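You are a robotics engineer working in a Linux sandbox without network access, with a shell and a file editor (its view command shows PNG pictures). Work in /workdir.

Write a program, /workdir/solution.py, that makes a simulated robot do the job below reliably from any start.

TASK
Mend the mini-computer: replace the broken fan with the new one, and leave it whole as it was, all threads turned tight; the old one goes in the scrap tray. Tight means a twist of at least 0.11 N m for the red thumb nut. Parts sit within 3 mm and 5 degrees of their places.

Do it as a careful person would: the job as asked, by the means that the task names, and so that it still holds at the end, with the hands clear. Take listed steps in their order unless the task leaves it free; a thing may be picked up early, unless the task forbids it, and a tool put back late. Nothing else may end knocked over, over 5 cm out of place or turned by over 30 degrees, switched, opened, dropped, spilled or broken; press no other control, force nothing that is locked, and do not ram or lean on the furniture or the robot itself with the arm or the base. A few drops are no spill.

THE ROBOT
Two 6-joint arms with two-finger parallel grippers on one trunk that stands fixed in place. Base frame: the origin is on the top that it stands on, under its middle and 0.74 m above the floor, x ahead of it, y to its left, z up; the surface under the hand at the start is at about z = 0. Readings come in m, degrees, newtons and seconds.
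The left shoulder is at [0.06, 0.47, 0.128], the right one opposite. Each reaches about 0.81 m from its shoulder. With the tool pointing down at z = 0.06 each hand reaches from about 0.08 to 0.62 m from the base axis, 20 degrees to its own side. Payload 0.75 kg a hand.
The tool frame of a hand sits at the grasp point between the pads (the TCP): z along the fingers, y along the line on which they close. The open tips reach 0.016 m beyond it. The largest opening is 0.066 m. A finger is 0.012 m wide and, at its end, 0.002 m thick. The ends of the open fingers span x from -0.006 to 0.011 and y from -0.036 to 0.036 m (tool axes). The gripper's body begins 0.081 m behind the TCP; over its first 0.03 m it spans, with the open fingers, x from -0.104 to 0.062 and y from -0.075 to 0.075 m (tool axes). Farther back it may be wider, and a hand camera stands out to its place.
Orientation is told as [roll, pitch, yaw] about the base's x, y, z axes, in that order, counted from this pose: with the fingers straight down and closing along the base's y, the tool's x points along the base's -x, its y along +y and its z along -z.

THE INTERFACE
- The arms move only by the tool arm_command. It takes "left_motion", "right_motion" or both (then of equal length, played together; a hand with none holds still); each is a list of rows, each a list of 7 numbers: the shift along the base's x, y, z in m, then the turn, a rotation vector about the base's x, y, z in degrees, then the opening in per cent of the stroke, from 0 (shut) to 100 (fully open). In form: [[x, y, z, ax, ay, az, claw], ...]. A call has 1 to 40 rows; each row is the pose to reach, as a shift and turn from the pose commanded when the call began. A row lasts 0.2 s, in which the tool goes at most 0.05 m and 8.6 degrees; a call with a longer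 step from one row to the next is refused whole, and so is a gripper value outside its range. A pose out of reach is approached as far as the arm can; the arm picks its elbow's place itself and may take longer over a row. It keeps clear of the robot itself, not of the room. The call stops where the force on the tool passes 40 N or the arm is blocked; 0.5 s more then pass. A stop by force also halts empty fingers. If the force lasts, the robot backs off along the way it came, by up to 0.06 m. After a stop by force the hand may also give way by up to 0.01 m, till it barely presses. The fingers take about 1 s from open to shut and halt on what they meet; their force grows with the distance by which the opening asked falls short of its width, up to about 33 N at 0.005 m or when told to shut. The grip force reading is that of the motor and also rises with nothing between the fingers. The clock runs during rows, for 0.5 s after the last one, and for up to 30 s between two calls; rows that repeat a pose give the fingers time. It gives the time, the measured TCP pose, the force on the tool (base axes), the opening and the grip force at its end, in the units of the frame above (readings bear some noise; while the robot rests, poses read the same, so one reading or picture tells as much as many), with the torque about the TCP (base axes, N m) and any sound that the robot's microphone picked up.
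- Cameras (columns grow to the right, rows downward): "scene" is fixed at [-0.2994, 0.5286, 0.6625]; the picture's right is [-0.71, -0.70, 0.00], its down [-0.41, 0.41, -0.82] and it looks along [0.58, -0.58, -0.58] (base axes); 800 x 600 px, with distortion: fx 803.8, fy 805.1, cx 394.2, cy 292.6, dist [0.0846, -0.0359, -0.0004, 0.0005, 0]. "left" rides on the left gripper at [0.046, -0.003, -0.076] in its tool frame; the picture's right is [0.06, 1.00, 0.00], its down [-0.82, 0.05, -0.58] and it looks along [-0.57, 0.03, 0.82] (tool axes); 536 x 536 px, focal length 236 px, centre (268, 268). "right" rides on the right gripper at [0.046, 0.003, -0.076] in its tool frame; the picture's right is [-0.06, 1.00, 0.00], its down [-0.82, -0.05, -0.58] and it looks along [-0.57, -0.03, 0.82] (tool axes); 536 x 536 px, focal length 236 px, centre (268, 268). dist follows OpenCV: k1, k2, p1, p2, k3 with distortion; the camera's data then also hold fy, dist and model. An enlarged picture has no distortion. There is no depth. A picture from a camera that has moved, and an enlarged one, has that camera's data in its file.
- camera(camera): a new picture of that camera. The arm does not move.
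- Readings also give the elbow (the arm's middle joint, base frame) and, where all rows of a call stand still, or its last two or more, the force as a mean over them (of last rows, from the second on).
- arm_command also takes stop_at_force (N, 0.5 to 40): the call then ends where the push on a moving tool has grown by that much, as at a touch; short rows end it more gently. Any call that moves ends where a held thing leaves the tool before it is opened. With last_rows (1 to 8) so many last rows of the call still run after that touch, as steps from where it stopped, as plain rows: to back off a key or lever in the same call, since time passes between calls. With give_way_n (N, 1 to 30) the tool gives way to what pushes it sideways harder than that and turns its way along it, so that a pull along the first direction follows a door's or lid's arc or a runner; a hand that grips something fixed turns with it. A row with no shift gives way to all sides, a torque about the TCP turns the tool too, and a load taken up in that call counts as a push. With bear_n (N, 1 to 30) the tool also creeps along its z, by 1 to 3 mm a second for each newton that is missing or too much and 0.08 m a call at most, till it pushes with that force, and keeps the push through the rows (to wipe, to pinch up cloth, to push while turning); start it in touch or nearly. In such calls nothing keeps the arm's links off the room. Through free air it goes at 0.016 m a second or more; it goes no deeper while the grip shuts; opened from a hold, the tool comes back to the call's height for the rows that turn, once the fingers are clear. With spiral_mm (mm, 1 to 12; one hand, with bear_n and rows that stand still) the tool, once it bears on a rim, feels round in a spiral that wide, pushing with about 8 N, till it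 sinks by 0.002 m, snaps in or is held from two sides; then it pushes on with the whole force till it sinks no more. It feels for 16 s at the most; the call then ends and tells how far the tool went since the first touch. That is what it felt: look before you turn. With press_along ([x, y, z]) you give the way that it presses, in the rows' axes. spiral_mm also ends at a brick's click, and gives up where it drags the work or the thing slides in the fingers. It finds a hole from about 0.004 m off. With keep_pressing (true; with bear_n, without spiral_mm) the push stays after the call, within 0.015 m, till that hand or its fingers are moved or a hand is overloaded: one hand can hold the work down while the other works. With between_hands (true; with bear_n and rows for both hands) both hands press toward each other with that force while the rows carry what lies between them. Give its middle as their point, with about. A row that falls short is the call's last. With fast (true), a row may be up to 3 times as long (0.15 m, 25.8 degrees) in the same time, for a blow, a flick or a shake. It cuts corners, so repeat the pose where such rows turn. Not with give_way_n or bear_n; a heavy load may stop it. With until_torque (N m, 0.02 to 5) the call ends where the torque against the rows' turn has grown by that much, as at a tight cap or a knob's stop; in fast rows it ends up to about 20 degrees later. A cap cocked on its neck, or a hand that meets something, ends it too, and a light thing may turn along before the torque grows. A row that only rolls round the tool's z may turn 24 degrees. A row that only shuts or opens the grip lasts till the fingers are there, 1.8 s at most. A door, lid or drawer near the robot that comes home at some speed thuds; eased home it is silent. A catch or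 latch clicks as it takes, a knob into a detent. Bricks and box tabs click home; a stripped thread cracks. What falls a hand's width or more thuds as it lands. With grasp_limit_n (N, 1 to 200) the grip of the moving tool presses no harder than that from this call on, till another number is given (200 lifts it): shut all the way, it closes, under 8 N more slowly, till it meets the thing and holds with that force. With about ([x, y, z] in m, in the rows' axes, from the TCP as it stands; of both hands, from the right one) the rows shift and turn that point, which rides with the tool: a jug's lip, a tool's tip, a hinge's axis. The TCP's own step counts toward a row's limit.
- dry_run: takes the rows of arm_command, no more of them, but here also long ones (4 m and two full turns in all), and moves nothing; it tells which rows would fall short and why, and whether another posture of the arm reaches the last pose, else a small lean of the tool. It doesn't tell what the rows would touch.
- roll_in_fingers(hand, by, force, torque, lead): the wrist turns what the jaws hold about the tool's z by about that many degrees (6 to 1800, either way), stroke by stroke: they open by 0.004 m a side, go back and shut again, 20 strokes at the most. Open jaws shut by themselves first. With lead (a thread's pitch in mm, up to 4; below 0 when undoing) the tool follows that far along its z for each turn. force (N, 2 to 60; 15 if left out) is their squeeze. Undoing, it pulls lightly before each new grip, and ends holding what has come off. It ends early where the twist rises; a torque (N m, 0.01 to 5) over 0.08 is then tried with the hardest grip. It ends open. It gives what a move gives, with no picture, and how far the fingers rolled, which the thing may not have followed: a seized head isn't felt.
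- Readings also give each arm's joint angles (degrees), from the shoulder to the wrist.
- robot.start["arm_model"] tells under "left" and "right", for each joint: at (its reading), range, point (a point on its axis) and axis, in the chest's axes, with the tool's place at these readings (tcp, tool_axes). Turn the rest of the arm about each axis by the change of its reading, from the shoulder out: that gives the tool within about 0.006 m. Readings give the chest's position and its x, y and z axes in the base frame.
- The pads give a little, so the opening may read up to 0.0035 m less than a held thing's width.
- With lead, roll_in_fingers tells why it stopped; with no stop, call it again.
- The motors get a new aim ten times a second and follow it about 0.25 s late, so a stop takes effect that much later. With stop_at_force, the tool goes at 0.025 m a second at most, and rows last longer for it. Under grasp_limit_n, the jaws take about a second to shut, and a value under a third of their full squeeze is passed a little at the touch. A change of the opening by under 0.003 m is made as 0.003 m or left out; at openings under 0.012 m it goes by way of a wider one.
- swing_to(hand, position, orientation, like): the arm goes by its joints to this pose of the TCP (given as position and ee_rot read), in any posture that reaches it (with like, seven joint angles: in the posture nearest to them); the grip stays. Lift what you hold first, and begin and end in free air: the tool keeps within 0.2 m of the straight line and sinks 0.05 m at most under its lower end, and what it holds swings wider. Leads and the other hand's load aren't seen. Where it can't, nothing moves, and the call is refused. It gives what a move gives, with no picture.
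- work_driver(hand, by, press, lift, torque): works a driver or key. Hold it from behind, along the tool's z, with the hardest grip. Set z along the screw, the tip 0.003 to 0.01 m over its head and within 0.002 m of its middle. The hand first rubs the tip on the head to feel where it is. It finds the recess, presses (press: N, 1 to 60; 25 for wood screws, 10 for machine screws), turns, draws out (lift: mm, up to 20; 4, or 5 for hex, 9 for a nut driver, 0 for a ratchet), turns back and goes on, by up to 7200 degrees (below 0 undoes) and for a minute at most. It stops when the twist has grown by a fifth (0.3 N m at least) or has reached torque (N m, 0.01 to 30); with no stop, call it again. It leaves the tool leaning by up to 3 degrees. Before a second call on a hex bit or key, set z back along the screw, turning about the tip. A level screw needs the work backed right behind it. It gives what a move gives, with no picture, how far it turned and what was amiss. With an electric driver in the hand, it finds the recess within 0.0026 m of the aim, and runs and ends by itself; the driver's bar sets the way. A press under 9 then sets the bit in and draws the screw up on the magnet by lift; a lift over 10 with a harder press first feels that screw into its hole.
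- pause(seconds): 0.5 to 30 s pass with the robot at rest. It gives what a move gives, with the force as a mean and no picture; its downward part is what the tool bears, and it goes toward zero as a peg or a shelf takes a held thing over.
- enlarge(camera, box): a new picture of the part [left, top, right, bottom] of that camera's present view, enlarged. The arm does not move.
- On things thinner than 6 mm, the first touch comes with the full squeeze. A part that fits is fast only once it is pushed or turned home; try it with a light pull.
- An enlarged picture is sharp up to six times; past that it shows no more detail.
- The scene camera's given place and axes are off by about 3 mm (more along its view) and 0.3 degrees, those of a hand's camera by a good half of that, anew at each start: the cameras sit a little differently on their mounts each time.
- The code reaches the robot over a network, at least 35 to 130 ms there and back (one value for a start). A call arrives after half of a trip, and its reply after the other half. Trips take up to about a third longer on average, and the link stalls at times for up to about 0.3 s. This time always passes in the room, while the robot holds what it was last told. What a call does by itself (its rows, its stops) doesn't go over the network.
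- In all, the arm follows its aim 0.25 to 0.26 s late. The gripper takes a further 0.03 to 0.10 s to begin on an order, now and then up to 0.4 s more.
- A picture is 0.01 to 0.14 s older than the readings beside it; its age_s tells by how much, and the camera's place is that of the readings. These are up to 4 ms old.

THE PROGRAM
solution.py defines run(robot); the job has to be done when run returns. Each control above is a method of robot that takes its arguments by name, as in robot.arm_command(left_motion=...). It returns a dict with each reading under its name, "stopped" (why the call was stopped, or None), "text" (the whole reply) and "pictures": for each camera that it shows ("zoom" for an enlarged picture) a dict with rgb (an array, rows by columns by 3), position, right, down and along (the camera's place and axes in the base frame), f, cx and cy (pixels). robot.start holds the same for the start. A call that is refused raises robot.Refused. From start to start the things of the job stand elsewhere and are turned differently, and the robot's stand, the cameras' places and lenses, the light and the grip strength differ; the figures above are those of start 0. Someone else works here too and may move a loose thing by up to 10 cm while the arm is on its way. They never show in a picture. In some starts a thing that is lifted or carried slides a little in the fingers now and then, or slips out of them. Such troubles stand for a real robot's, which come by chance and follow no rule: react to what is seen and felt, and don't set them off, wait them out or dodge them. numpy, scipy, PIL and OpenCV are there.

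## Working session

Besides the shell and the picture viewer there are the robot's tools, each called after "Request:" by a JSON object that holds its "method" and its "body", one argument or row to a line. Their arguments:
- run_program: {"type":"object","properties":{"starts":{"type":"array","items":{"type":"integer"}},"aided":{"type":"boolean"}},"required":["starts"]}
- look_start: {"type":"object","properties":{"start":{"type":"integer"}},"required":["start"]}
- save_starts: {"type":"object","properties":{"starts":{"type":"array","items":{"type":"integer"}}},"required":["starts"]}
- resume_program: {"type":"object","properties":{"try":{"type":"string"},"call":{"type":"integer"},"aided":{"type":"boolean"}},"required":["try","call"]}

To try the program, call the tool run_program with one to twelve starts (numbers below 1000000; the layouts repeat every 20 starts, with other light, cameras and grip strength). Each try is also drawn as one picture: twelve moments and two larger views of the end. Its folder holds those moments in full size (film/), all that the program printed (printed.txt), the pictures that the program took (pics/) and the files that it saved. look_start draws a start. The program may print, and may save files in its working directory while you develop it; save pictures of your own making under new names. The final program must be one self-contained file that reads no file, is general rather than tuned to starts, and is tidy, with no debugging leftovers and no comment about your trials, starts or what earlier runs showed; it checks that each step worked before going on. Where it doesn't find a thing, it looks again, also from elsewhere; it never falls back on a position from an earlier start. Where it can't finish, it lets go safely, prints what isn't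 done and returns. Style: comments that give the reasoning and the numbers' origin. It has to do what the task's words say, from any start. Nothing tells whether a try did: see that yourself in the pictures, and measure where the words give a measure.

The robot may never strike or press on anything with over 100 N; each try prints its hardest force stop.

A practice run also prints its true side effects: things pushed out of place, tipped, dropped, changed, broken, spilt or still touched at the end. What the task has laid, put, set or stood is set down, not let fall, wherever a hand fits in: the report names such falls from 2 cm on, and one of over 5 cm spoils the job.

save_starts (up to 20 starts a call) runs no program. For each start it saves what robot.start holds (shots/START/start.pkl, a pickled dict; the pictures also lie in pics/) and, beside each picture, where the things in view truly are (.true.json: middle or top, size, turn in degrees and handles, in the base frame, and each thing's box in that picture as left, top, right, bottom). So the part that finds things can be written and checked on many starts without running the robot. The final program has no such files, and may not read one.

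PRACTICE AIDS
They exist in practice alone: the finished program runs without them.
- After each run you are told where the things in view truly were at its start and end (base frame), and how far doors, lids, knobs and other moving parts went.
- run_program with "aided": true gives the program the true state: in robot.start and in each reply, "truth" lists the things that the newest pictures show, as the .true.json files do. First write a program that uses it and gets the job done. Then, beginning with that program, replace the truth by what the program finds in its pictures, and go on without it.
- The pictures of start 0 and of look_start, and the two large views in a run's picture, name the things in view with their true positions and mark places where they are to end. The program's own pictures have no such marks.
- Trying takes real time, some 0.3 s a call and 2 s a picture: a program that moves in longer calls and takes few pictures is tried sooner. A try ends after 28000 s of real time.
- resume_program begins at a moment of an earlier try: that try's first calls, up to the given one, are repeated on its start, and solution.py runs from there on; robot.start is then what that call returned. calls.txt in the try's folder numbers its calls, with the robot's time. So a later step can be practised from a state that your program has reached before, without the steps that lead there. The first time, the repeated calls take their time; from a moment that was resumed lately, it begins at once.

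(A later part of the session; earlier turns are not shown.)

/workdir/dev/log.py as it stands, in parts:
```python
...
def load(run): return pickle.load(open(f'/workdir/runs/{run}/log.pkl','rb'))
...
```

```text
NOTED air duct c[375. 423.   9.] tilt 1 on None askew False | true [([377, 424, 9], -41.0, 0)] n623
DROP air duct at [410. 182.  45.] n646
While fitting the air duct: the air duct slipped out of the fingers. n647
NOTED air duct c[410. 182.  34.] tilt 176 on None askew True | true [([407, 177, 42], -43.0, 5)] n660
NOTED air duct c[471. 436.  10.] tilt 177 on None askew True | true [([473, 435, 9], 141.0, 180)] n701
NOTED air duct c[447. 407.  11.] tilt 179 on None askew True | true [([447, 409, 9], 50.0, 180)] n740
NOTED air duct c[456. 407.  11.] tilt 179 on None askew True | true [([454, 401, 9], -41.0, 180)] n787
NOTED air duct c[476. 400.  12.] tilt 178 on None askew True | true [([476, 398, 9], -40.0, 180)] n830
NOTED air duct c[443. 388.  11.] tilt 179 on None askew True | true [([443, 390, 9], 140.0, 180)] n871
While fitting the air duct: the air duct can't be taken to its place. n871
NOTED air duct c[463. 391.  12.] tilt 175 on None askew True | true [([463, 388, 9], -40.0, 180)] n918
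NOTED air duct c[431. 379.  12.] tilt 178 on None askew True | true [([429, 374, 9], 140.0, 180)] n965
NOTED air duct c[476. 416.  11.] tilt 175 on None askew True | true [([477, 414, 9], -39.0, 180)] n1006
NOTED air duct c[444. 432.  11.] tilt 179 on None askew True | true [([450, 429, 9], -25.0, 180)] n1059
NOTED air duct c[463. 426.  12.] tilt 179 on None askew True | true [([468, 420, 9], -37.0, 180)] n1114
While fitting the air duct: the air duct can't be taken to its place. n1114
NOTED air duct c[443. 396.  12.] tilt 179 on None askew True | true [([443, 397, 9], 142.0, 180)] n1158
NOTED air duct c[417. 425.  10.] tilt 179 on None askew True | true [([423, 417, 9], -40.0, 180)] n1211
NOTED air duct c[398. 399.  10.] tilt 179 on None askew True | true [([400, 400, 9], 142.0, 180)] n1252
NOTED air duct c[461. 430.  12.] tilt 176 on None askew True | true [([462, 429, 9], -42.0, 180)] n1298
NOTED air duct c[439. 403.  11.] tilt 179 on None askew True | true [([439, 404, 9], 142.0, 180)] n1338
While fitting the air duct: the air duct can't be taken to its place. n1338
Not done: fitting the air duct, fitting the lid, tightening the first nut, tightening the second nut.
real 4644 s, fits 1830 s

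start 204: the program ran to its end; ended at 1476 s after 1087 calls; force stops 0; side effects: none; picture: runs/027_start204/film.png
truly, at the start (base frame, m): mini-computer middle [0.191, -0.054, 0.027], turned -111.0 degrees; air duct middle [0.191, -0.054, 0.041], turned -111.0 degrees; computer lid middle [0.191, -0.054, 0.051], turned -111.0 degrees; new fan middle [0.296, -0.205, 0.006], turned 66.0 degrees; red thumb nut middle [0.158, 0.021, 0.052], turned -111.0 degrees; red thumb nut middle [0.225, -0.129, 0.052], turned -111.0 degrees; broken fan middle [0.191, -0.054, 0.03], turned -111.0 degrees; scrap tray top [0.38, -0.023, 0.004], turned -35.0 degrees; scrap tray middle [0.38, -0.023, 0.013], turned -35.0 degrees; hard drive middle [0.355, -0.334, 0.058], turned -90.0 degrees; repair leaflet middle [0.598, -0.037, 0.133], turned -87.0 degrees; hard drive middle [0.355, -0.378, 0.058], turned -90.0 degrees; controller card middle [0.261, -0.4, 0.037], turned -90.0 degrees; hard drive middle [0.355, -0.422, 0.058], turned -90.0 degrees; server fan middle [0.455, -0.353, 0.048], turned -90.0 degrees; hard drive middle [0.355, -0.466, 0.058], turned -90.0 degrees
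truly, at the end (base frame, m): mini-computer middle [0.191, -0.055, 0.027], turned -115.0 degrees; air duct middle [0.191, -0.056, 0.041], turned -115.0 degrees; computer lid middle [0.19, -0.055, 0.051], turned -115.0 degrees; new fan middle [0.191, -0.055, 0.03], turned 65.0 degrees; red thumb nut middle [0.163, 0.022, 0.052], turned -100.0 degrees; red thumb nut middle [0.218, -0.133, 0.052], turned 14.0 degrees; broken fan middle [0.381, -0.026, 0.01], turned 145.0 degrees; scrap tray top [0.381, -0.024, 0.004], turned -35.0 degrees; hard drive middle [0.355, -0.422, 0.058], turned -90.0 degrees; hard drive middle [0.355, -0.466, 0.058], turned -90.0 degrees; hard drive middle [0.355, -0.378, 0.058], turned -90.0 degrees; controller card middle [0.261, -0.4, 0.037], turned -90.0 degrees; hard drive middle [0.355, -0.334, 0.058], turned -90.0 degrees; dust screen middle [0.455, -0.447, 0.056], turned -90.0 degrees; drive holder middle [0.368, -0.4, 0.012], turned -90.0 degrees; server fan middle [0.455, -0.353, 0.048], turned -90.0 degrees
DROP lid at [190. -57.  56.] n325
While taking off the lid: the lid slipped out of the fingers. n326
NOTED lid c[189. -55.  50.] tilt 0 on case askew False | true [([191, -56, 51], -113.0, 0)] n339
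DROP broken fan at [237. -34.  58.] n435
While scrapping the broken fan: the broken fan slipped out of the fingers. n436
While scrapping the broken fan: the broken fan isn't where it was. n486
NOTED broken fan c[239. -47.  28.] tilt 27 on None askew True | true [([241, -45, 28], -112.0, 27)] n504
DROP new fan at [188. -54.  66.] n562
While fitting the new fan: the new fan slipped out of the fingers. n563
NOTED new fan c[183. -53.  34.] tilt 0 on None askew True | true [([185, -53, 34], 72.0, 0)] n576
The fan is replaced.
real 2396 s, fits 644 s

start 205: the program ran to its end; ended at 2800 s after 1239 calls; force stops 1, the hardest at 44 N; side effects: none; picture: runs/027_start205/film.png
truly, at the start (base frame, m): mini-computer middle [0.245, 0.173, 0.027], turned -89.0 degrees; air duct middle [0.245, 0.173, 0.041], turned -89.0 degrees; computer lid middle [0.245, 0.173, 0.051], turned -89.0 degrees; new fan middle [0.38, 0.227, 0.006], turned -65.0 degrees; red thumb nut middle [0.186, 0.23, 0.052], turned -89.0 degrees; red thumb nut middle [0.304, 0.116, 0.052], turned -89.0 degrees; broken fan middle [0.245, 0.173, 0.03], turned -89.0 degrees; scrap tray top [0.187, -0.014, 0.004], turned 42.0 degrees; server frame middle [0.33, -0.405, 0.068], turned -90.0 degrees; vented panel middle [0.399, -0.615, 0.064], turned -90.0 degrees; front panel middle [0.362, -0.615, 0.064], turned -90.0 degrees; panel holder middle [0.418, -0.615, 0.014], turned -90.0 degrees; server leaflet middle [0.594, -0.345, 0.133], turned -90.0 degrees; hard drive middle [0.305, -0.266, 0.058], turned -90.0 degrees; dust screen middle [0.405, -0.247, 0.056], turned -90.0 degrees; drive comb middle [0.2, -0.375, 0.008], turned -90.0 degrees
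truly, at the end (base frame, m): mini-computer middle [0.244, 0.175, 0.027], turned -90.0 degrees; air duct middle [-0.011, 0.165, 0.009], turned -90.0 degrees; computer lid middle [0.281, 0.364, 0.009], turned -91.0 degrees; new fan middle [0.341, 0.178, 0.025], turned 74.0 degrees; red thumb nut middle [0.087, 0.223, 0.007], turned -41.0 degrees; red thumb nut middle [0.097, 0.13, 0.007], turned -137.0 degrees; broken fan middle [0.183, -0.015, 0.01], turned -49.0 degrees; scrap tray top [0.187, -0.014, 0.004], turned 42.0 degrees; server frame middle [0.33, -0.405, 0.068], turned -90.0 degrees; hard drive middle [0.305, -0.266, 0.058], turned -90.0 degrees; drive comb middle [0.2, -0.375, 0.008], turned -90.0 degrees; hard drive middle [0.305, -0.222, 0.058], turned -90.0 degrees; front panel middle [0.362, -0.615, 0.064], turned -90.0 degrees; dust screen middle [0.405, -0.247, 0.056], turned -90.0 degrees; hard drive middle [0.305, -0.178, 0.058], turned -90.0 degrees; controller card middle [0.211, -0.2, 0.037], turned -90.0 degrees
DROP thumb nut at [184. 238.  73.] n328
While taking off the second nut: the thumb nut slipped out of the fingers. n329
NOTED thumb nut c[184. 247.  55.] tilt 1 on None askew True | true [([186, 232, 57], -59.0, 0), ([97, 130, 7], -137.0, 0)] n349
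While taking off the second nut: the left arm was stopped (stopped in row 1 (left hand): the force on the tool passed its limit at 44 N (the readings are from after the stop); the commanded pose is now the measured one). n382
DROP air duct at [245. 179.  59.] n453
While taking off the air duct: the air duct slipped out of the fingers. n454
NOTED air duct c[239. 174.  46.] tilt 7 on None askew True | true [([239, 169, 44], -95.0, 7)] n467
DROP broken fan at [234.  45.  72.] n520
While scrapping the broken fan: the broken fan slipped out of the fingers. n521
NOTED broken fan c[278.  70.   6.] tilt 179 on None askew True | true [([278, 60, 6], 67.0, 180)] n534
While scrapping the broken fan: the broken fan lies where the fingers don't fit. n549
NOTED broken fan c[278.  67.   6.] tilt 180 on None askew True | true [([278, 60, 6], 67.0, 180)] n565
NOTED broken fan c[386. 368.  24.] tilt 90 on None askew True | true [([394, 368, 25], -90.0, 90)] n622
DROP new fan at [326. 200.  58.] n672
While fitting the new fan: the new fan slipped out of the fingers. n673
While clearing up: the new fan is nowhere to be seen. n728
While clearing up: the new fan is nowhere to be seen. n778
While clearing up: the new fan is nowhere to be seen. n825
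While clearing up: the new fan is nowhere to be seen. n877
While clearing up: the new fan is nowhere to be seen. n927
While clearing up: the new fan is nowhere to be seen. n979
While clearing up: the new fan is nowhere to be seen. n1031
While clearing up: the new fan is nowhere to be seen. n1083
While clearing up: the new fan is nowhere to be seen. n1133
While clearing up: the new fan is nowhere to be seen. n1185
While clearing up: the new fan is nowhere to be seen. n1237
Not done: fitting the new fan, fitting the air duct, fitting the lid, tightening the first nut, tightening the second nut.
real 4309 s, fits 1911 s

start 206: the program ran to its end; ended at 1172 s after 914 calls; force stops 0; side effects: none; picture: runs/027_start206/film.png
truly, at the start (base frame, m): mini-computer middle [0.33, 0.088, 0.027], turned -100.0 degrees; air duct middle [0.33, 0.088, 0.041], turned -100.0 degrees; computer lid middle [0.33, 0.088, 0.051], turned -100.0 degrees; new fan middle [0.222, -0.069, 0.006], turned 21.0 degrees; red thumb nut middle [0.283, 0.156, 0.052], turned -100.0 degrees; red thumb nut middle [0.376, 0.021, 0.052], turned -100.0 degrees; broken fan middle [0.33, 0.088, 0.03], turned -100.0 degrees; scrap tray top [0.377, -0.108, 0.004], turned -98.0 degrees; scrap tray middle [0.377, -0.108, 0.013], turned -98.0 degrees; hard drive middle [0.355, -0.234, 0.058], turned -90.0 degrees; hard drive middle [0.355, -0.278, 0.058], turned -90.0 degrees; server fan middle [0.455, -0.253, 0.048], turned -90.0 degrees; hard drive middle [0.355, -0.322, 0.058], turned -90.0 degrees; controller card middle [0.261, -0.3, 0.037], turned -90.0 degrees; drive holder middle [0.368, -0.3, 0.012], turned -90.0 degrees; hard drive middle [0.355, -0.366, 0.058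], turned -90.0 degrees
truly, at the end (base frame, m): mini-computer middle [0.327, 0.091, 0.027], turned -100.0 degrees; air duct middle [0.328, 0.091, 0.041], turned -100.0 degrees; computer lid middle [0.327, 0.092, 0.051], turned -100.0 degrees; new fan middle [0.327, 0.091, 0.03], turned -10.0 degrees; red thumb nut middle [0.28, 0.159, 0.052], turned -137.0 degrees; red thumb nut middle [0.374, 0.024, 0.052], turned 171.0 degrees; broken fan middle [0.376, -0.109, 0.01], turned 172.0 degrees; scrap tray top [0.377, -0.108, 0.004], turned -98.0 degrees; hard drive middle [0.355, -0.366, 0.058], turned -90.0 degrees; hard drive middle [0.355, -0.322, 0.058], turned -90.0 degrees; controller card middle [0.261, -0.3, 0.037], turned -90.0 degrees; hard drive middle [0.355, -0.278, 0.058], turned -90.0 degrees; drive comb middle [0.25, -0.475, 0.008], turned -90.0 degrees; server frame middle [0.38, -0.505, 0.068], turned -90.0 degrees; dust screen middle [0.455, -0.347, 0.056], turned -90.0 degrees; hard drive middle [0.355, -0.234, 0.058], turned -90.0 degrees
DROP broken fan at [324.  87.  38.] n359
While scrapping the broken fan: the broken fan slipped out of the fingers. n360
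NOTED broken fan c[323.  87.  32.] tilt 1 on case askew False | true [([328, 89, 31], -101.0, 0)] n377
While scrapping the broken fan: the broken fan slipped out of the fingers. n397
NOTED broken fan c[158.  33.   6.] tilt 1 on None askew False | true [([165, 36, 6], -84.0, 0)] n411
DROP new fan at [217. -71.  14.] n467
While fitting the new fan: the new fan slipped out of the fingers. n468
NOTED new fan c[216. -69.   5.] tilt 0 on None askew False | true [([223, -69, 6], 21.0, 0)] n481
The fan is replaced.
real 1925 s, fits 438 s

start 207: the program ran to its end; ended at 2290 s after 1378 calls; force stops 5, the hardest at 49 N; side effects: server leaflet was pushed out of place; picture: runs/027_start207/film.png
truly, at the start (base frame, m): mini-computer middle [0.392, 0.151, 0.027], turned -82.0 degrees; air duct middle [0.392, 0.151, 0.041], turned -82.0 degrees; computer lid middle [0.392, 0.151, 0.051], turned -82.0 degrees; new fan middle [0.22, 0.07, 0.006], turned -144.0 degrees; red thumb nut middle [0.326, 0.2, 0.052], turned -82.0 degrees; red thumb nut middle [0.458, 0.102, 0.052], turned -82.0 degrees; broken fan middle [0.392, 0.151, 0.03], turned -82.0 degrees; scrap tray top [0.286, -0.106, 0.004], turned 31.0 degrees; scrap tray middle [0.286, -0.106, 0.013], turned 31.0 degrees; hard drive middle [0.355, -0.234, 0.058], turned -90.0 degrees; hard drive middle [0.355, -0.278, 0.058], turned -90.0 degrees; server fan middle [0.455, -0.253, 0.048], turned -90.0 degrees; hard drive middle [0.355, -0.322, 0.058], turned -90.0 degrees; controller card middle [0.261, -0.3, 0.037], turned -90.0 degrees; drive holder middle [0.368, -0.3, 0.012], turned -90.0 degrees; repair leaflet middle [0.65, 0.02, 0.133], turned -90.0 degrees
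truly, at the end (base frame, m): mini-computer middle [0.39, 0.154, 0.027], turned -82.0 degrees; air duct middle [0.39, 0.153, 0.041], turned -82.0 degrees; computer lid middle [0.391, 0.153, 0.051], turned -82.0 degrees; new fan middle [0.39, 0.154, 0.03], turned -172.0 degrees; red thumb nut middle [0.325, 0.203, 0.052], turned -39.0 degrees; red thumb nut middle [0.456, 0.105, 0.052], turned -168.0 degrees; broken fan middle [0.287, -0.105, 0.01], turned -59.0 degrees; scrap tray top [0.287, -0.105, 0.004], turned 31.0 degrees; hard drive middle [0.355, -0.366, 0.058], turned -90.0 degrees; hard drive middle [0.355, -0.322, 0.058], turned -90.0 degrees; controller card middle [0.261, -0.3, 0.037], turned -90.0 degrees; hard drive middle [0.355, -0.278, 0.058], turned -90.0 degrees; drive comb middle [0.25, -0.475, 0.008], turned -90.0 degrees; server frame middle [0.38, -0.505, 0.068], turned -90.0 degrees; dust screen middle [0.455, -0.347, 0.056], turned -90.0 degrees; hard drive middle [0.355, -0.234, 0.058], turned -90.0 degrees
e thumb nut slipped out of the fingers. n134
DROP broken fan at [395. 154.  49.] n380
While scrapping the broken fan: the broken fan slipped out of the fingers. n381
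While clearing up: the broken fan is nowhere to be seen. n436
NOTED broken fan c[395. 156.  31.] tilt 1 on case askew False | true [([391, 153, 31], -81.0, 0)] n450
DROP new fan at [316. 106.  60.] n533
While fitting the new fan: the new fan slipped out of the fingers. n534
NOTED new fan c[258.  72.   7.] tilt 180 on None askew True | true [([253, 68, 6], 25.0, 180)] n547
While fitting the new fan: the new fan isn't where it was. n601
NOTED new fan c[233. 125.  23.] tilt 90 on None askew True | true [([230, 120, 25], 144.0, 90)] n627
NOTED new fan c[235. 117.   5.] tilt 1 on None askew False | true [([228, 115, 6], -171.0, 0)] n667
DROP lid at [434. 186.  71.] n756
While fitting the lid: the lid slipped out of the fingers. n757
NOTED lid c[439. 186.  53.] tilt 8 on None askew True | true [([433, 184, 54], -81.0, 8)] n785
While tightening the first nut: the left arm was stopped (stopped in row 7 (left hand): the force on the tool passed its limit at 40 N (the readings are from after the stop); the commanded pose is now the measured one). n868
While tightening the first nut: the left arm was stopped (stopped in row 7 (left hand): the force on the tool passed its limit at 46 N (the readings are from after the stop); the commanded pose is now the measured one). n882
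While tightening the first nut: the left arm was stopped (stopped in row 7 (left hand): the force on the tool passed its limit at 40 N (the readings are from after the stop); the commanded pose is now the measured one). n896
While tightening the first nut: the left arm was stopped (stopped in row 7 (left hand): the force on the tool passed its limit at 48 N (the readings are from after the stop); the commanded pose is now the measured one). n910
While tightening the first nut: the left arm was stopped (stopped in row 7 (left hand): the force on the tool passed its limit at 49 N (the readings are from after the stop); the commanded pose is now the measured one). n924
While tightening the first nut: the thumb nut isn't where it was. n939
NOTED thumb nut c[543.  94.   9.] tilt 90 on None askew True | true [([242, 202, 7], -157.0, 0), ([539, 93, 8], 61.0, 90)] n951
NOTED thumb nut c[507. 315.  13.] tilt 173 on None askew True | true [([242, 202, 7], -157.0, 0), ([504, 315, 7], 169.0, 0)] n1005
The fan is replaced.
real 3544 s, fits 1157 s

start 208: the program ran to its end; ended at 1035 s after 729 calls; force stops 0; side effects: none; picture: runs/027_start208/film.png
truly, at the start (base frame, m): mini-computer middle [0.206, 0.099, 0.027], turned -94.0 degrees; air duct middle [0.206, 0.099, 0.041], turned -94.0 degrees; computer lid middle [0.206, 0.099, 0.051], turned -94.0 degrees; new fan middle [0.167, -0.115, 0.006], turned 160.0 degrees; red thumb nut middle [0.152, 0.16, 0.052], turned -94.0 degrees; red thumb nut middle [0.26, 0.037, 0.052], turned -94.0 degrees; broken fan middle [0.206, 0.099, 0.03], turned -94.0 degrees; scrap tray top [0.29, -0.205, 0.004], turned -23.0 degrees; repair leaflet middle [0.568, -0.074, 0.133], turned -83.0 degrees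; scrap tray middle [0.29, -0.205, 0.013], turned -23.0 degrees; hard drive middle [0.305, -0.384, 0.058], turned -90.0 degrees; server fan middle [0.405, -0.403, 0.048], turned -90.0 degrees; hard drive middle [0.305, -0.428, 0.058], turned -90.0 degrees; hard drive middle [0.305, -0.472, 0.058], turned -90.0 degrees; drive holder middle [0.317, -0.45, 0.012], turned -90.0 degrees; controller card middle [0.211, -0.45, 0.037], turned -90.0 degrees
truly, at the end (base frame, m): mini-computer middle [0.205, 0.1, 0.027], turned -94.0 degrees; air duct middle [0.205, 0.1, 0.041], turned -94.0 degrees; computer lid middle [0.206, 0.099, 0.051], turned -95.0 degrees; new fan middle [0.167, -0.115, 0.006], turned 160.0 degrees; red thumb nut middle [0.086, 0.14, 0.007], turned 116.0 degrees; red thumb nut middle [0.377, 0.109, 0.007], turned 108.0 degrees; broken fan middle [0.205, 0.1, 0.03], turned -94.0 degrees; scrap tray top [0.29, -0.205, 0.004], turned -23.0 degrees; hard drive middle [0.305, -0.428, 0.058], turned -90.0 degrees; hard drive middle [0.305, -0.384, 0.058], turned -90.0 degrees; hard drive middle [0.305, -0.472, 0.058], turned -90.0 degrees; hard drive middle [0.305, -0.516, 0.058], turned -90.0 degrees; controller card middle [0.211, -0.45, 0.037], turned -90.0 degrees; server fan middle [0.405, -0.403, 0.048], turned -90.0 degrees; dust screen middle [0.405, -0.497, 0.056], turned -90.0 degrees; drive holder middle [0.317, -0.45, 0.012], turned -90.0 degrees
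While taking off the first nut: a nut doesn't come off. n259
While taking off the second nut: a nut doesn't come off. n521
DROP thumb nut at [256.  41.  69.] n550
While taking off the second nut: the thumb nut slipped out of the fingers. n551
NOTED thumb nut c[250.  46.  58.] tilt 90 on None askew True | true [([86, 140, 7], 116.0, 0), ([250, 50, 53], -158.0, 90)] n564
NOTED thumb nut c[379. 108.   8.] tilt 92 on None askew True | true [([86, 140, 7], 116.0, 0), ([377, 109, 7], 108.0, 0)] n613
While taking off the second nut: the thumb nut isn't where it was. n622
NOTED thumb nut c[376. 107.   7.] tilt 91 on None askew True | true [([86, 140, 7], 116.0, 0), ([377, 109, 7], 108.0, 0)] n641
While taking off the second nut: the thumb nut isn't where it was. n651
NOTED thumb nut c[374. 105.   2.] tilt 92 on None askew True | true [([86, 140, 7], 116.0, 0), ([377, 109, 7], 108.0, 0)] n664
While taking off the second nut: there is no way to put the thumb nut aside. n669
While taking off the second nut: there is no way to put the thumb nut aside. n675
While taking off the second nut: there is no way to put the thumb nut aside. n681
While taking off the second nut: there is no way to put the thumb nut aside. n687
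While taking off the second nut: there is no way to put the thumb nut aside. n693
While taking off the second nut: there is no way to put the thumb nut aside. n699
While taking off the second nut: there is no way to put the thumb nut aside. n705
While taking off the second nut: there is no way to put the thumb nut aside. n711
While taking off the second nut: there is no way to put the thumb nut aside. n717
While taking off the second nut: there is no way to put the thumb nut aside. n723
While taking off the second nut: there is no way to put the thumb nut aside. n729
Not done: taking off the second nut, taking off the lid, taking off the air duct, scrapping the broken fan, fitting the new fan, fitting the air duct, fitting the lid, tightening the first nut, tightening the second nut.
real 1736 s, fits 498 s

start 209: the program ran to its end; ended at 496 s after 336 calls; force stops 0; side effects: none; picture: runs/027_start209/film.png
truly, at the start (base frame, m): mini-computer middle [0.304, 0.112, 0.027], turned -128.0 degrees; air duct middle [0.304, 0.112, 0.041], turned -128.0 degrees; computer lid middle [0.304, 0.112, 0.051], turned -128.0 degrees; new fan middle [0.423, -0.15, 0.006], turned -113.0 degrees; red thumb nut middle [0.293, 0.194, 0.052], turned -128.0 degrees; red thumb nut middle [0.314, 0.031, 0.052], turned -128.0 degrees; broken fan middle [0.304, 0.112, 0.03], turned -128.0 degrees; scrap tray top [0.245, -0.204, 0.004], turned 94.0 degrees; scrap tray middle [0.245, -0.204, 0.013], turned 94.0 degrees; hard drive middle [0.355, -0.334, 0.058], turned -90.0 degrees; hard drive middle [0.355, -0.378, 0.058], turned -90.0 degrees; repair leaflet middle [0.633, -0.075, 0.133], turned -89.0 degrees; server fan middle [0.455, -0.353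, 0.048], turned -90.0 degrees; controller card middle [0.261, -0.4, 0.037], turned -90.0 degrees; hard drive middle [0.355, -0.422, 0.058], turned -90.0 degrees; drive holder middle [0.368, -0.4, 0.012], turned -90.0 degrees
truly, at the end (base frame, m): mini-computer middle [0.303, 0.114, 0.027], turned -126.0 degrees; air duct middle [0.303, 0.114, 0.041], turned -126.0 degrees; computer lid middle [0.303, 0.114, 0.051], turned -126.0 degrees; new fan middle [0.423, -0.15, 0.006], turned -113.0 degrees; red thumb nut middle [0.255, 0.22, 0.007], turned -171.0 degrees; red thumb nut middle [0.316, 0.033, 0.052], turned -126.0 degrees; broken fan middle [0.303, 0.114, 0.03], turned -126.0 degrees; scrap tray top [0.245, -0.204, 0.004], turned 94.0 degrees; hard drive middle [0.355, -0.422, 0.058], turned -90.0 degrees; hard drive middle [0.355, -0.466, 0.058], turned -90.0 degrees; hard drive middle [0.355, -0.378, 0.058], turned -90.0 degrees; controller card middle [0.261, -0.4, 0.037], turned -90.0 degrees; hard drive middle [0.355, -0.334, 0.058], turned -90.0 degrees; dust screen middle [0.455, -0.447, 0.056], turned -90.0 degrees; drive holder middle [0.368, -0.4, 0.012], turned -90.0 degrees; server fan middle [0.455, -0.353, 0.048], turned -90.0 degrees
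DROP thumb nut at [254. 224.  77.] n183
While taking off the first nut: the thumb nut slipped out of the fingers. n184
NOTED thumb nut c[251. 227.  11.] tilt 93 on None askew True | true [([255, 220, 7], -171.0, 0), ([316, 33, 52], -126.0, 0)] n204
While taking off the first nut: the thumb nut isn't where it was. n214
NOTED thumb nut c[252. 230.  12.] tilt 92 on None askew True | true [([255, 220, 7], -171.0, 0), ([316, 33, 52], -126.0, 0)] n237
While taking off the first nut: the thumb nut isn't where it was. n247
NOTED thumb nut c[254. 229.  13.] tilt 92 on None askew True | true [([255, 220, 7], -171.0, 0), ([316, 33, 52], -126.0, 0)] n259
While taking off the first nut: there is no way to put the thumb nut aside. n264
While taking off the first nut: there is no way to put the thumb nut aside. n270
While taking off the first nut: there is no way to put the thumb nut aside. n276
While taking off the first nut: there is no way to put the thumb nut aside. n282
While taking off the first nut: there is no way to put the thumb nut aside. n288
While taking off the first nut: there is no way to put the thumb nut aside. n294
While taking off the first nut: there is no way to put the thumb nut aside. n300
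While taking off the first nut: there is no way to put the thumb nut aside. n306
While taking off the first nut: there is no way to put the thumb nut aside. n312
While taking off the first nut: there is no way to put the thumb nut aside. n318
While taking off the first nut: there is no way to put the thumb nut aside. n324
While taking off the first nut: there is no way to put the thumb nut aside. n330
While taking off the first nut: there is no way to put the thumb nut aside. n336
Not done: taking off the first nut, taking off the second nut, taking off the lid, taking off the air duct, scrapping the broken fan, fitting the new fan, fitting the air duct, fitting the lid, tightening the first nut, tightening the second nut.
real 991 s, fits 372 s

start 210: the program ran to its end; ended at 1148 s after 937 calls; force stops 0; side effects: none; picture: runs/027_start210/film.png
truly, at the start (base frame, m): mini-computer middle [0.264, 0.093, 0.027], turned -174.0 degrees; air duct middle [0.264, 0.093, 0.041], turned -174.0 degrees; computer lid middle [0.264, 0.093, 0.051], turned -174.0 degrees; new fan middle [0.17, -0.138, 0.006], turned -142.0 degrees; red thumb nut middle [0.316, 0.156, 0.052], turned -174.0 degrees; red thumb nut middle [0.212, 0.029, 0.052], turned -174.0 degrees; broken fan middle [0.264, 0.093, 0.03], turned -174.0 degrees; scrap tray top [0.363, -0.058, 0.004], turned -84.0 degrees; scrap tray middle [0.363, -0.058, 0.013], turned -84.0 degrees; hard drive middle [0.355, -0.234, 0.058], turned -90.0 degrees; hard drive middle [0.355, -0.278, 0.058], turned -90.0 degrees; server fan middle [0.455, -0.253, 0.048], turned -90.0 degrees; hard drive middle [0.355, -0.322, 0.058], turned -90.0 degrees; controller card middle [0.261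, -0.3, 0.037], turned -90.0 degrees; drive holder middle [0.367, -0.3, 0.012], turned -90.0 degrees; hard drive middle [0.355, -0.366, 0.058], turned -90.0 degrees
truly, at the end (base frame, m): mini-computer middle [0.26, 0.098, 0.027], turned -173.0 degrees; air duct middle [0.261, 0.098, 0.041], turned -173.0 degrees; computer lid middle [0.261, 0.098, 0.051], turned -173.0 degrees; new fan middle [0.26, 0.098, 0.03], turned -83.0 degrees; red thumb nut middle [0.311, 0.163, 0.052], turned 159.0 degrees; red thumb nut middle [0.21, 0.033, 0.052], turned 70.0 degrees; broken fan middle [0.373, -0.051, 0.01], turned 99.0 degrees; scrap tray top [0.363, -0.058, 0.004], turned -84.0 degrees; hard drive middle [0.355, -0.366, 0.058], turned -90.0 degrees; hard drive middle [0.355, -0.322, 0.058], turned -90.0 degrees; controller card middle [0.261, -0.3, 0.037], turned -90.0 degrees; hard drive middle [0.355, -0.278, 0.058], turned -90.0 degrees; drive comb middle [0.25, -0.475, 0.008], turned -90.0 degrees; server frame middle [0.38, -0.505, 0.068], turned -90.0 degrees; dust screen middle [0.455, -0.347, 0.056], turned -90.0 degrees; hard drive middle [0.355, -0.234, 0.058], turned -90.0 degrees
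DROP lid at [277. 323.  73.] n327
While taking off the lid: the lid slipped out of the fingers. n328
NOTED lid c[278. 335.   8.] tilt 4 on None askew False | true [([272, 317, 9], -173.0, 0)] n341
DROP broken fan at [331. -42.  57.] n390
While scrapping the broken fan: the broken fan slipped out of the fingers. n391
NOTED broken fan c[371. -49.   9.] tilt 179 on scrap tray askew False | true [([373, -51, 10], 99.0, 180)] n405
DROP new fan at [156. -59.  14.] n428
While fitting the new fan: the new fan slipped out of the fingers. n429
NOTED new fan c[166. -65.   6.] tilt 0 on None askew False | true [([161, -67, 6], -91.0, 0)] n442
The fan is replaced.
real 1825 s, fits 349 s

start 211: the program ran to its end; ended at 1967 s after 1241 calls; force stops 0; side effects: server leaflet was pushed out of place; picture: runs/027_start211/film.png
truly, at the start (base frame, m): mini-computer middle [0.365, 0.049, 0.027], turned -120.0 degrees; air duct middle [0.365, 0.049, 0.041], turned -120.0 degrees; computer lid middle [0.365, 0.049, 0.051], turned -120.0 degrees; new fan middle [0.193, -0.065, 0.006], turned 76.0 degrees; red thumb nut middle [0.344, 0.128, 0.052], turned -120.0 degrees; red thumb nut middle [0.386, -0.031, 0.052], turned -120.0 degrees; broken fan middle [0.365, 0.049, 0.03], turned -120.0 degrees; scrap tray top [0.387, -0.151, 0.004], turned 155.0 degrees; scrap tray middle [0.387, -0.151, 0.013], turned 155.0 degrees; hard drive middle [0.355, -0.284, 0.058], turned -90.0 degrees; hard drive middle [0.355, -0.328, 0.058], turned -90.0 degrees; server fan middle [0.455, -0.303, 0.048], turned -90.0 degrees; repair leaflet middle [0.603, -0.002, 0.133], turned -85.0 degrees; hard drive middle [0.355, -0.372, 0.058], turned -90.0 degrees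; controller card middle [0.261, -0.35, 0.037], turned -90.0 degrees; drive holder middle [0.368, -0.35, 0.012], turned -90.0 degrees
truly, at the end (base frame, m): mini-computer middle [0.36, 0.05, 0.027], turned -122.0 degrees; computer lid middle [0.36, 0.05, 0.051], turned -122.0 degrees; red thumb nut middle [0.342, 0.13, 0.052], turned -9.0 degrees; red thumb nut middle [0.439, -0.11, 0.008], turned 137.0 degrees; broken fan middle [0.379, -0.157, 0.01], turned -30.0 degrees; scrap tray top [0.379, -0.156, 0.004], turned 150.0 degrees; hard drive middle [0.355, -0.416, 0.058], turned -90.0 degrees; hard drive middle [0.355, -0.372, 0.058], turned -90.0 degrees; hard drive middle [0.355, -0.328, 0.058], turned -90.0 degrees; controller card middle [0.261, -0.351, 0.037], turned -90.0 degrees; hard drive middle [0.355, -0.284, 0.058], turned -90.0 degrees; dust screen middle [0.455, -0.397, 0.056], turned -90.0 degrees; drive holder middle [0.367, -0.35, 0.012], turned -90.0 degrees; drive comb middle [0.25, -0.525, 0.008], turned -90.0 degrees; server frame middle [0.38, -0.555, 0.068], turned -90.0 degrees; server fan middle [0.455, -0.303, 0.048], turned -90.0 degrees
one askew True | true [([342, 130, 52], -9.0, 0), ([439, -110, 8], 137.0, 90)] n1001
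While tightening the second nut: the thumb nut isn't where it was. n1010
NOTED thumb nut c[ 438. -112.   10.] tilt 90 on None askew True | true [([342, 130, 52], -9.0, 0), ([439, -110, 8], 137.0, 90)] n1022
While tightening the second nut: the thumb nut isn't where it was. n1031
NOTED thumb nut c[ 444. -117.   10.] tilt 89 on None askew True | true [([342, 130, 52], -9.0, 0), ([439, -110, 8], 137.0, 90)] n1043
While tightening the second nut: the thumb nut isn't where it was. n1052
NOTED thumb nut c[ 439. -111.    9.] tilt 93 on None askew True | true [([342, 130, 52], -9.0, 0), ([439, -110, 8], 137.0, 90)] n1064
While tightening the second nut: the thumb nut isn't where it was. n1074
NOTED thumb nut c[ 436. -110.   14.] tilt 92 on None askew True | true [([342, 130, 52], -9.0, 0), ([439, -110, 8], 137.0, 90)] n1086
While tightening the second nut: the thumb nut isn't where it was. n1095
NOTED thumb nut c[ 444. -115.    8.] tilt 91 on None askew True | true [([342, 130, 52], -9.0, 0), ([439, -110, 8], 137.0, 90)] n1107
While tightening the second nut: the thumb nut isn't where it was. n1116
NOTED thumb nut c[ 444. -115.   11.] tilt 91 on None askew True | true [([342, 130, 52], -9.0, 0), ([439, -110, 8], 137.0, 90)] n1128
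While tightening the second nut: the thumb nut isn't where it was. n1137
NOTED thumb nut c[ 442. -110.    9.] tilt 89 on None askew True | true [([342, 130, 52], -9.0, 0), ([439, -110, 8], 137.0, 90)] n1149
While tightening the second nut: the thumb nut isn't where it was. n1158
NOTED thumb nut c[ 437. -111.   12.] tilt 93 on None askew True | true [([342, 130, 52], -9.0, 0), ([439, -110, 8], 137.0, 90)] n1170
While tightening the second nut: the thumb nut isn't where it was. n1179
NOTED thumb nut c[ 445. -118.    9.] tilt 89 on None askew True | true [([342, 130, 52], -9.0, 0), ([439, -110, 8], 137.0, 90)] n1191
While tightening the second nut: the thumb nut isn't where it was. n1200
NOTED thumb nut c[569. -65.   2.] tilt 3 on None askew False | true [([342, 130, 52], -9.0, 0), ([439, -110, 8], 137.0, 90)] n1212
While tightening the second nut: the thumb nut isn't where it was. n1221
NOTED thumb nut c[669. -42.   1.] tilt 2 on None askew False | true [([342, 130, 52], -9.0, 0), ([439, -110, 8], 137.0, 90)] n1236
While tightening the second nut: there is no way to put the thumb nut aside. n1241
Not done: tightening the second nut.
real 3069 s, fits 992 s
```

```bash
cd /workdir; python3 dev/log.py 027_start208 0 140 -f | cut -c1-170 | head -60; python3 - <<'E'
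import sys;sys.path.insert(0,'/workdir/dev')
from fits import *
L=load('027_start208')
print([(e['n'],[round(t['centre'][2]*1e3) for t in e['truth'] if 'nut' in t['name'] and 'centre' in t]) for e in L if e['kind']=='call' and e.get('truth') and e['control']=='enlarge'][:30])
E
```

```text
   9 fit#14 look_around/_s/survey/find SHUT (210.7 99.4 42.3 y86.4 t0.2) d [-69.3, 39.4, 0.3, 0.1, -0.2, 86.4] m0.81 s1.00
   9 fit#15 look_around/_s/survey/find TRAY (298.8 -208.2 -4.5 y-22.7 t0.8) d [18.8, -268.2, -4.5, 0.3, -0.8, -22.7] m1.00 s1.00
   9 fit#16 look_around/_s/survey/find FAR_NEW_FAN (173.3 -115.3 -1.7 y-19.4 t0.2) d [-106.7, -175.3, -1.7, 0.1, 0.1, -19.4] m0.79 s1.00
   16 fit#28 nut/approach/overlook/look LID (201.4 98.4 38.7 y84.8 t1.0) d [-9.3, -0.9, -3.3, -0.7, 0.7, -1.7] m0.81 s0.86
   18 fit#32 ome_over_nut/approach/look NUT (150.6 162.4 47.4 y84.8 t0.0) d [0.2, -0.3, 2.4, -0.0, 0.0, 0.0] m0.83 s1.00
   22 fit#40 n/remove/unscrew/centre_on NUT (150.3 163.1 43.9 y84.8 t0.0) d [-0.3, 0.7, -1.1, -0.0, -0.0, -0.0] m0.81 s1.00
   27 fit#46 n/remove/unscrew/centre_on NUT (150.1 163.1 43.8 y84.8 t0.0) d [-0.2, 0.0, -1.6, -0.0, -0.0, 0.0] m0.81 s1.00
   38 fit#64 n/remove/unscrew/centre_on NUT (150.2 163.2 44.1 y84.8 t0.0) d [0.1, 0.1, -1.6, 0.0, -0.0, 0.0] m0.80 s1.00
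   45 fit#74 n/remove/unscrew/centre_on NUT (150.5 163.5 44.4 y84.8 t0.0) d [0.3, 0.4, -1.6, -0.0, -0.0, -0.0] m0.86 s1.00
   62 fit#104 n/remove/unscrew/centre_on NUT (150.2 163.2 45.1 y84.8 t0.0) d [-0.2, -0.3, -1.3, -0.0, -0.0, 0.0] m0.76 s1.00
   77 fit#130 n/remove/unscrew/centre_on NUT (150.1 163.3 45.2 y84.8 t0.0) d [-0.2, 0.0, -1.6, -0.0, -0.0, 0.0] m0.82 s1.00
   84 fit#140 n/remove/unscrew/centre_on NUT (150.2 163.2 45.7 y84.8 t0.0) d [0.1, -0.0, -1.5, -0.0, -0.0, 0.0] m0.75 s1.00
   93 fit#154 n/remove/unscrew/centre_on NUT (150.2 163.3 46.0 y84.8 t0.0) d [0.1, 0.1, -1.4, -0.0, -0.0, 0.0] m0.81 s1.00
   100 fit#164 n/remove/unscrew/centre_on NUT (150.0 163.7 46.3 y84.8 t0.0) d [-0.2, 0.4, -1.5, -0.0, -0.0, 0.0] m0.79 s1.00
   107 fit#174 n/remove/unscrew/centre_on NUT (150.1 163.9 46.7 y84.8 t0.0) d [0.1, 0.2, -1.5, -0.0, -0.0, 0.0] m0.88 s1.00
   114 fit#184 n/remove/unscrew/centre_on NUT (150.1 163.9 47.2 y84.8 t0.0) d [-0.0, 0.0, -1.4, -0.0, -0.0, -0.0] m0.76 s1.00
   121 fit#194 n/remove/unscrew/centre_on NUT (150.0 163.8 47.3 y84.8 t0.0) d [-0.0, -0.1, -1.6, -0.0, -0.0, 0.0] m0.82 s1.00
   136 fit#220 n/remove/unscrew/centre_on NUT (149.8 164.0 47.6 y84.8 t0.0) d [-0.2, 0.1, -1.7, -0.0, -0.0, 0.0] m0.82 s1.00
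[(18, [52, 52]), (22, [52, 52]), (27, [52, 52]), (38, [53, 52]), (45, [53, 52]), (62, [53, 52]), (77, [54, 52]), (84, [54, 52]), (93, [54, 52]), (100, [55, 52]), (107, [55, 52]), (114, [56, 52]), (121, [56, 52]), (136, [56, 52]), (143, [57, 52]), (150, [57, 52]), (159, [57, 52]), (168, [57, 52]), (173, [57, 52]), (180, [57, 52]), (187, [57, 52]), (194, [57, 52]), (201, [57, 52]), (208, [57, 52]), (213, [57, 52]), (220, [57, 52]), (227, [57, 52]), (232, [57, 52]), (237, [57, 52]), (246, [57, 52])]
```

```bash
cd /workdir; cat > w/nuth.py <<'E'
import sys;sys.path.insert(0,'/workdir/dev')
from fits import *
for d in sorted(glob.glob('/workdir/runs/%s_*'%sys.argv[1])):
    run=d.split('/')[-1]
    try: L=load(run)
    except Exception: continue
    groups=[];last=None
    for i,e in enumerate(L):
        if e['kind']=='fit' and e['where'].endswith('centre_on'):
            tr=[t for t in L[e['pic']].get('truth') or [] if 'nut' in t['name'] and 'centre' in t]
            if not tr: continue
            t=min(tr,key=lambda t:norm(np.array(t['centre'])-e['pose'][:3,3]));key=('U' if 'unscrew' in e['where'] else 'S',tuple(np.round(e['pose'][:2,3]/.05)))
            if last is None or i-last>60: groups.append([key[0]])
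            last=i;groups[-1].append(e['pose'][2,3]*1e3-(t['centre'][2]*1e3-7))
    print(run,' | '.join('%s n%d %.1f±%.1f'%(g[0],len(g)-1,np.mean(g[1:]),np.std(g[1:])) for g in groups))
E
python3 w/nuth.py 027; python3 w/nuth.py 026;python3 w/nuth.py 025
```

```text
027_start200 U n16 -1.0±0.3
027_start201 U n16 -0.2±0.3 | U n16 -0.4±0.3 | S n17 -0.1±0.2 | S n20 -1.0±0.3
027_start202 U n16 -0.8±0.3 | U n16 -0.2±0.4 | S n20 -1.4±0.3 | S n19 -1.0±0.4
027_start203 U n16 -0.5±0.3 | U n16 -0.3±0.3
027_start204 U n16 -0.2±0.3 | U n16 0.2±0.3 | S n19 -0.6±0.3 | S n20 -1.3±0.3
027_start205 U n16 0.2±0.4 | U n16 -0.6±0.3
027_start206 U n16 -0.4±0.3 | U n16 0.2±0.3 | S n18 -0.4±0.3 | S n17 -0.1±0.4
027_start207 U n16 -0.3±0.5 | U n16 -0.2±0.3 | S n17 -0.1±0.3 | S n19 -1.0±0.4
027_start208 U n31 -1.6±0.3 | U n31 -1.5±0.3
027_start209 U n16 0.0±0.3
027_start210 U n16 -0.1±0.3 | U n16 -0.1±0.3 | S n18 -0.4±0.3 | S n19 -1.0±0.3
027_start211 U n16 -0.4±0.3 | U n16 -0.6±0.3 | S n19 -0.7±0.3
026_start1 U n16 -0.2±0.3 | U n16 -0.1±0.3
026_start3 U n16 0.5±0.3 | U n16 -0.2±0.3
026_start5 U n16 -0.3±0.4 | U n16 0.2±0.3
026_start9 U n16 -0.3±0.3 | U n16 -0.1±0.3
025_start102 U n16 -0.4±0.2 | U n16 -0.0±0.3 | S n16 0.6±0.3 | S n17 0.3±0.4
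025_start103 U n16 0.0±0.4 | U n16 -0.0±0.3 | S n19 -0.7±0.3 | S n16 0.2±0.3
025_start105 U n16 0.5±0.3 | U n16 -0.3±0.3 | S n17 -0.1±0.3 | S n17 -0.1±0.3
025_start107 U n16 0.1±0.3 | U n16 -0.3±0.4 | S n17 0.1±0.4 | S n16 0.3±0.3
025_start110 U n16 -0.4±0.3 | U n16 -0.2±0.3 | S n19 -0.9±0.3 | S n17 -0.2±0.3
025_start111 U n16 0.1±0.3 | U n16 0.1±0.4 | S n16 0.3±0.3 | S n16 0.3±0.3
025_start112 U n16 -0.6±0.3 | U n16 -0.1±0.3 | S n19 -0.7±0.3 | S n16 0.2±0.3
025_start114 U n16 -0.5±0.4 | U n16 -0.2±0.3 | S n18 -0.5±0.3 | S n18 -0.6±0.3
025_start115 U n16 0.2±0.3 | U n16 -0.2±0.3 | S n18 -0.2±0.3 | S n18 -0.5±0.3
025_start116 U n16 -0.2±0.3 | U n16 -0.5±0.3 | S n18 -0.2±0.3
025_start117 U n16 -0.8±0.3 | U n17 -1.0±0.4 | S n18 -0.3±0.4 | S n18 -0.4±0.3
025_start119 U n17 0.0±0.3 | U n16 -0.0±0.4 | S n18 -0.4±0.2 | S n17 -0.1±0.3
```

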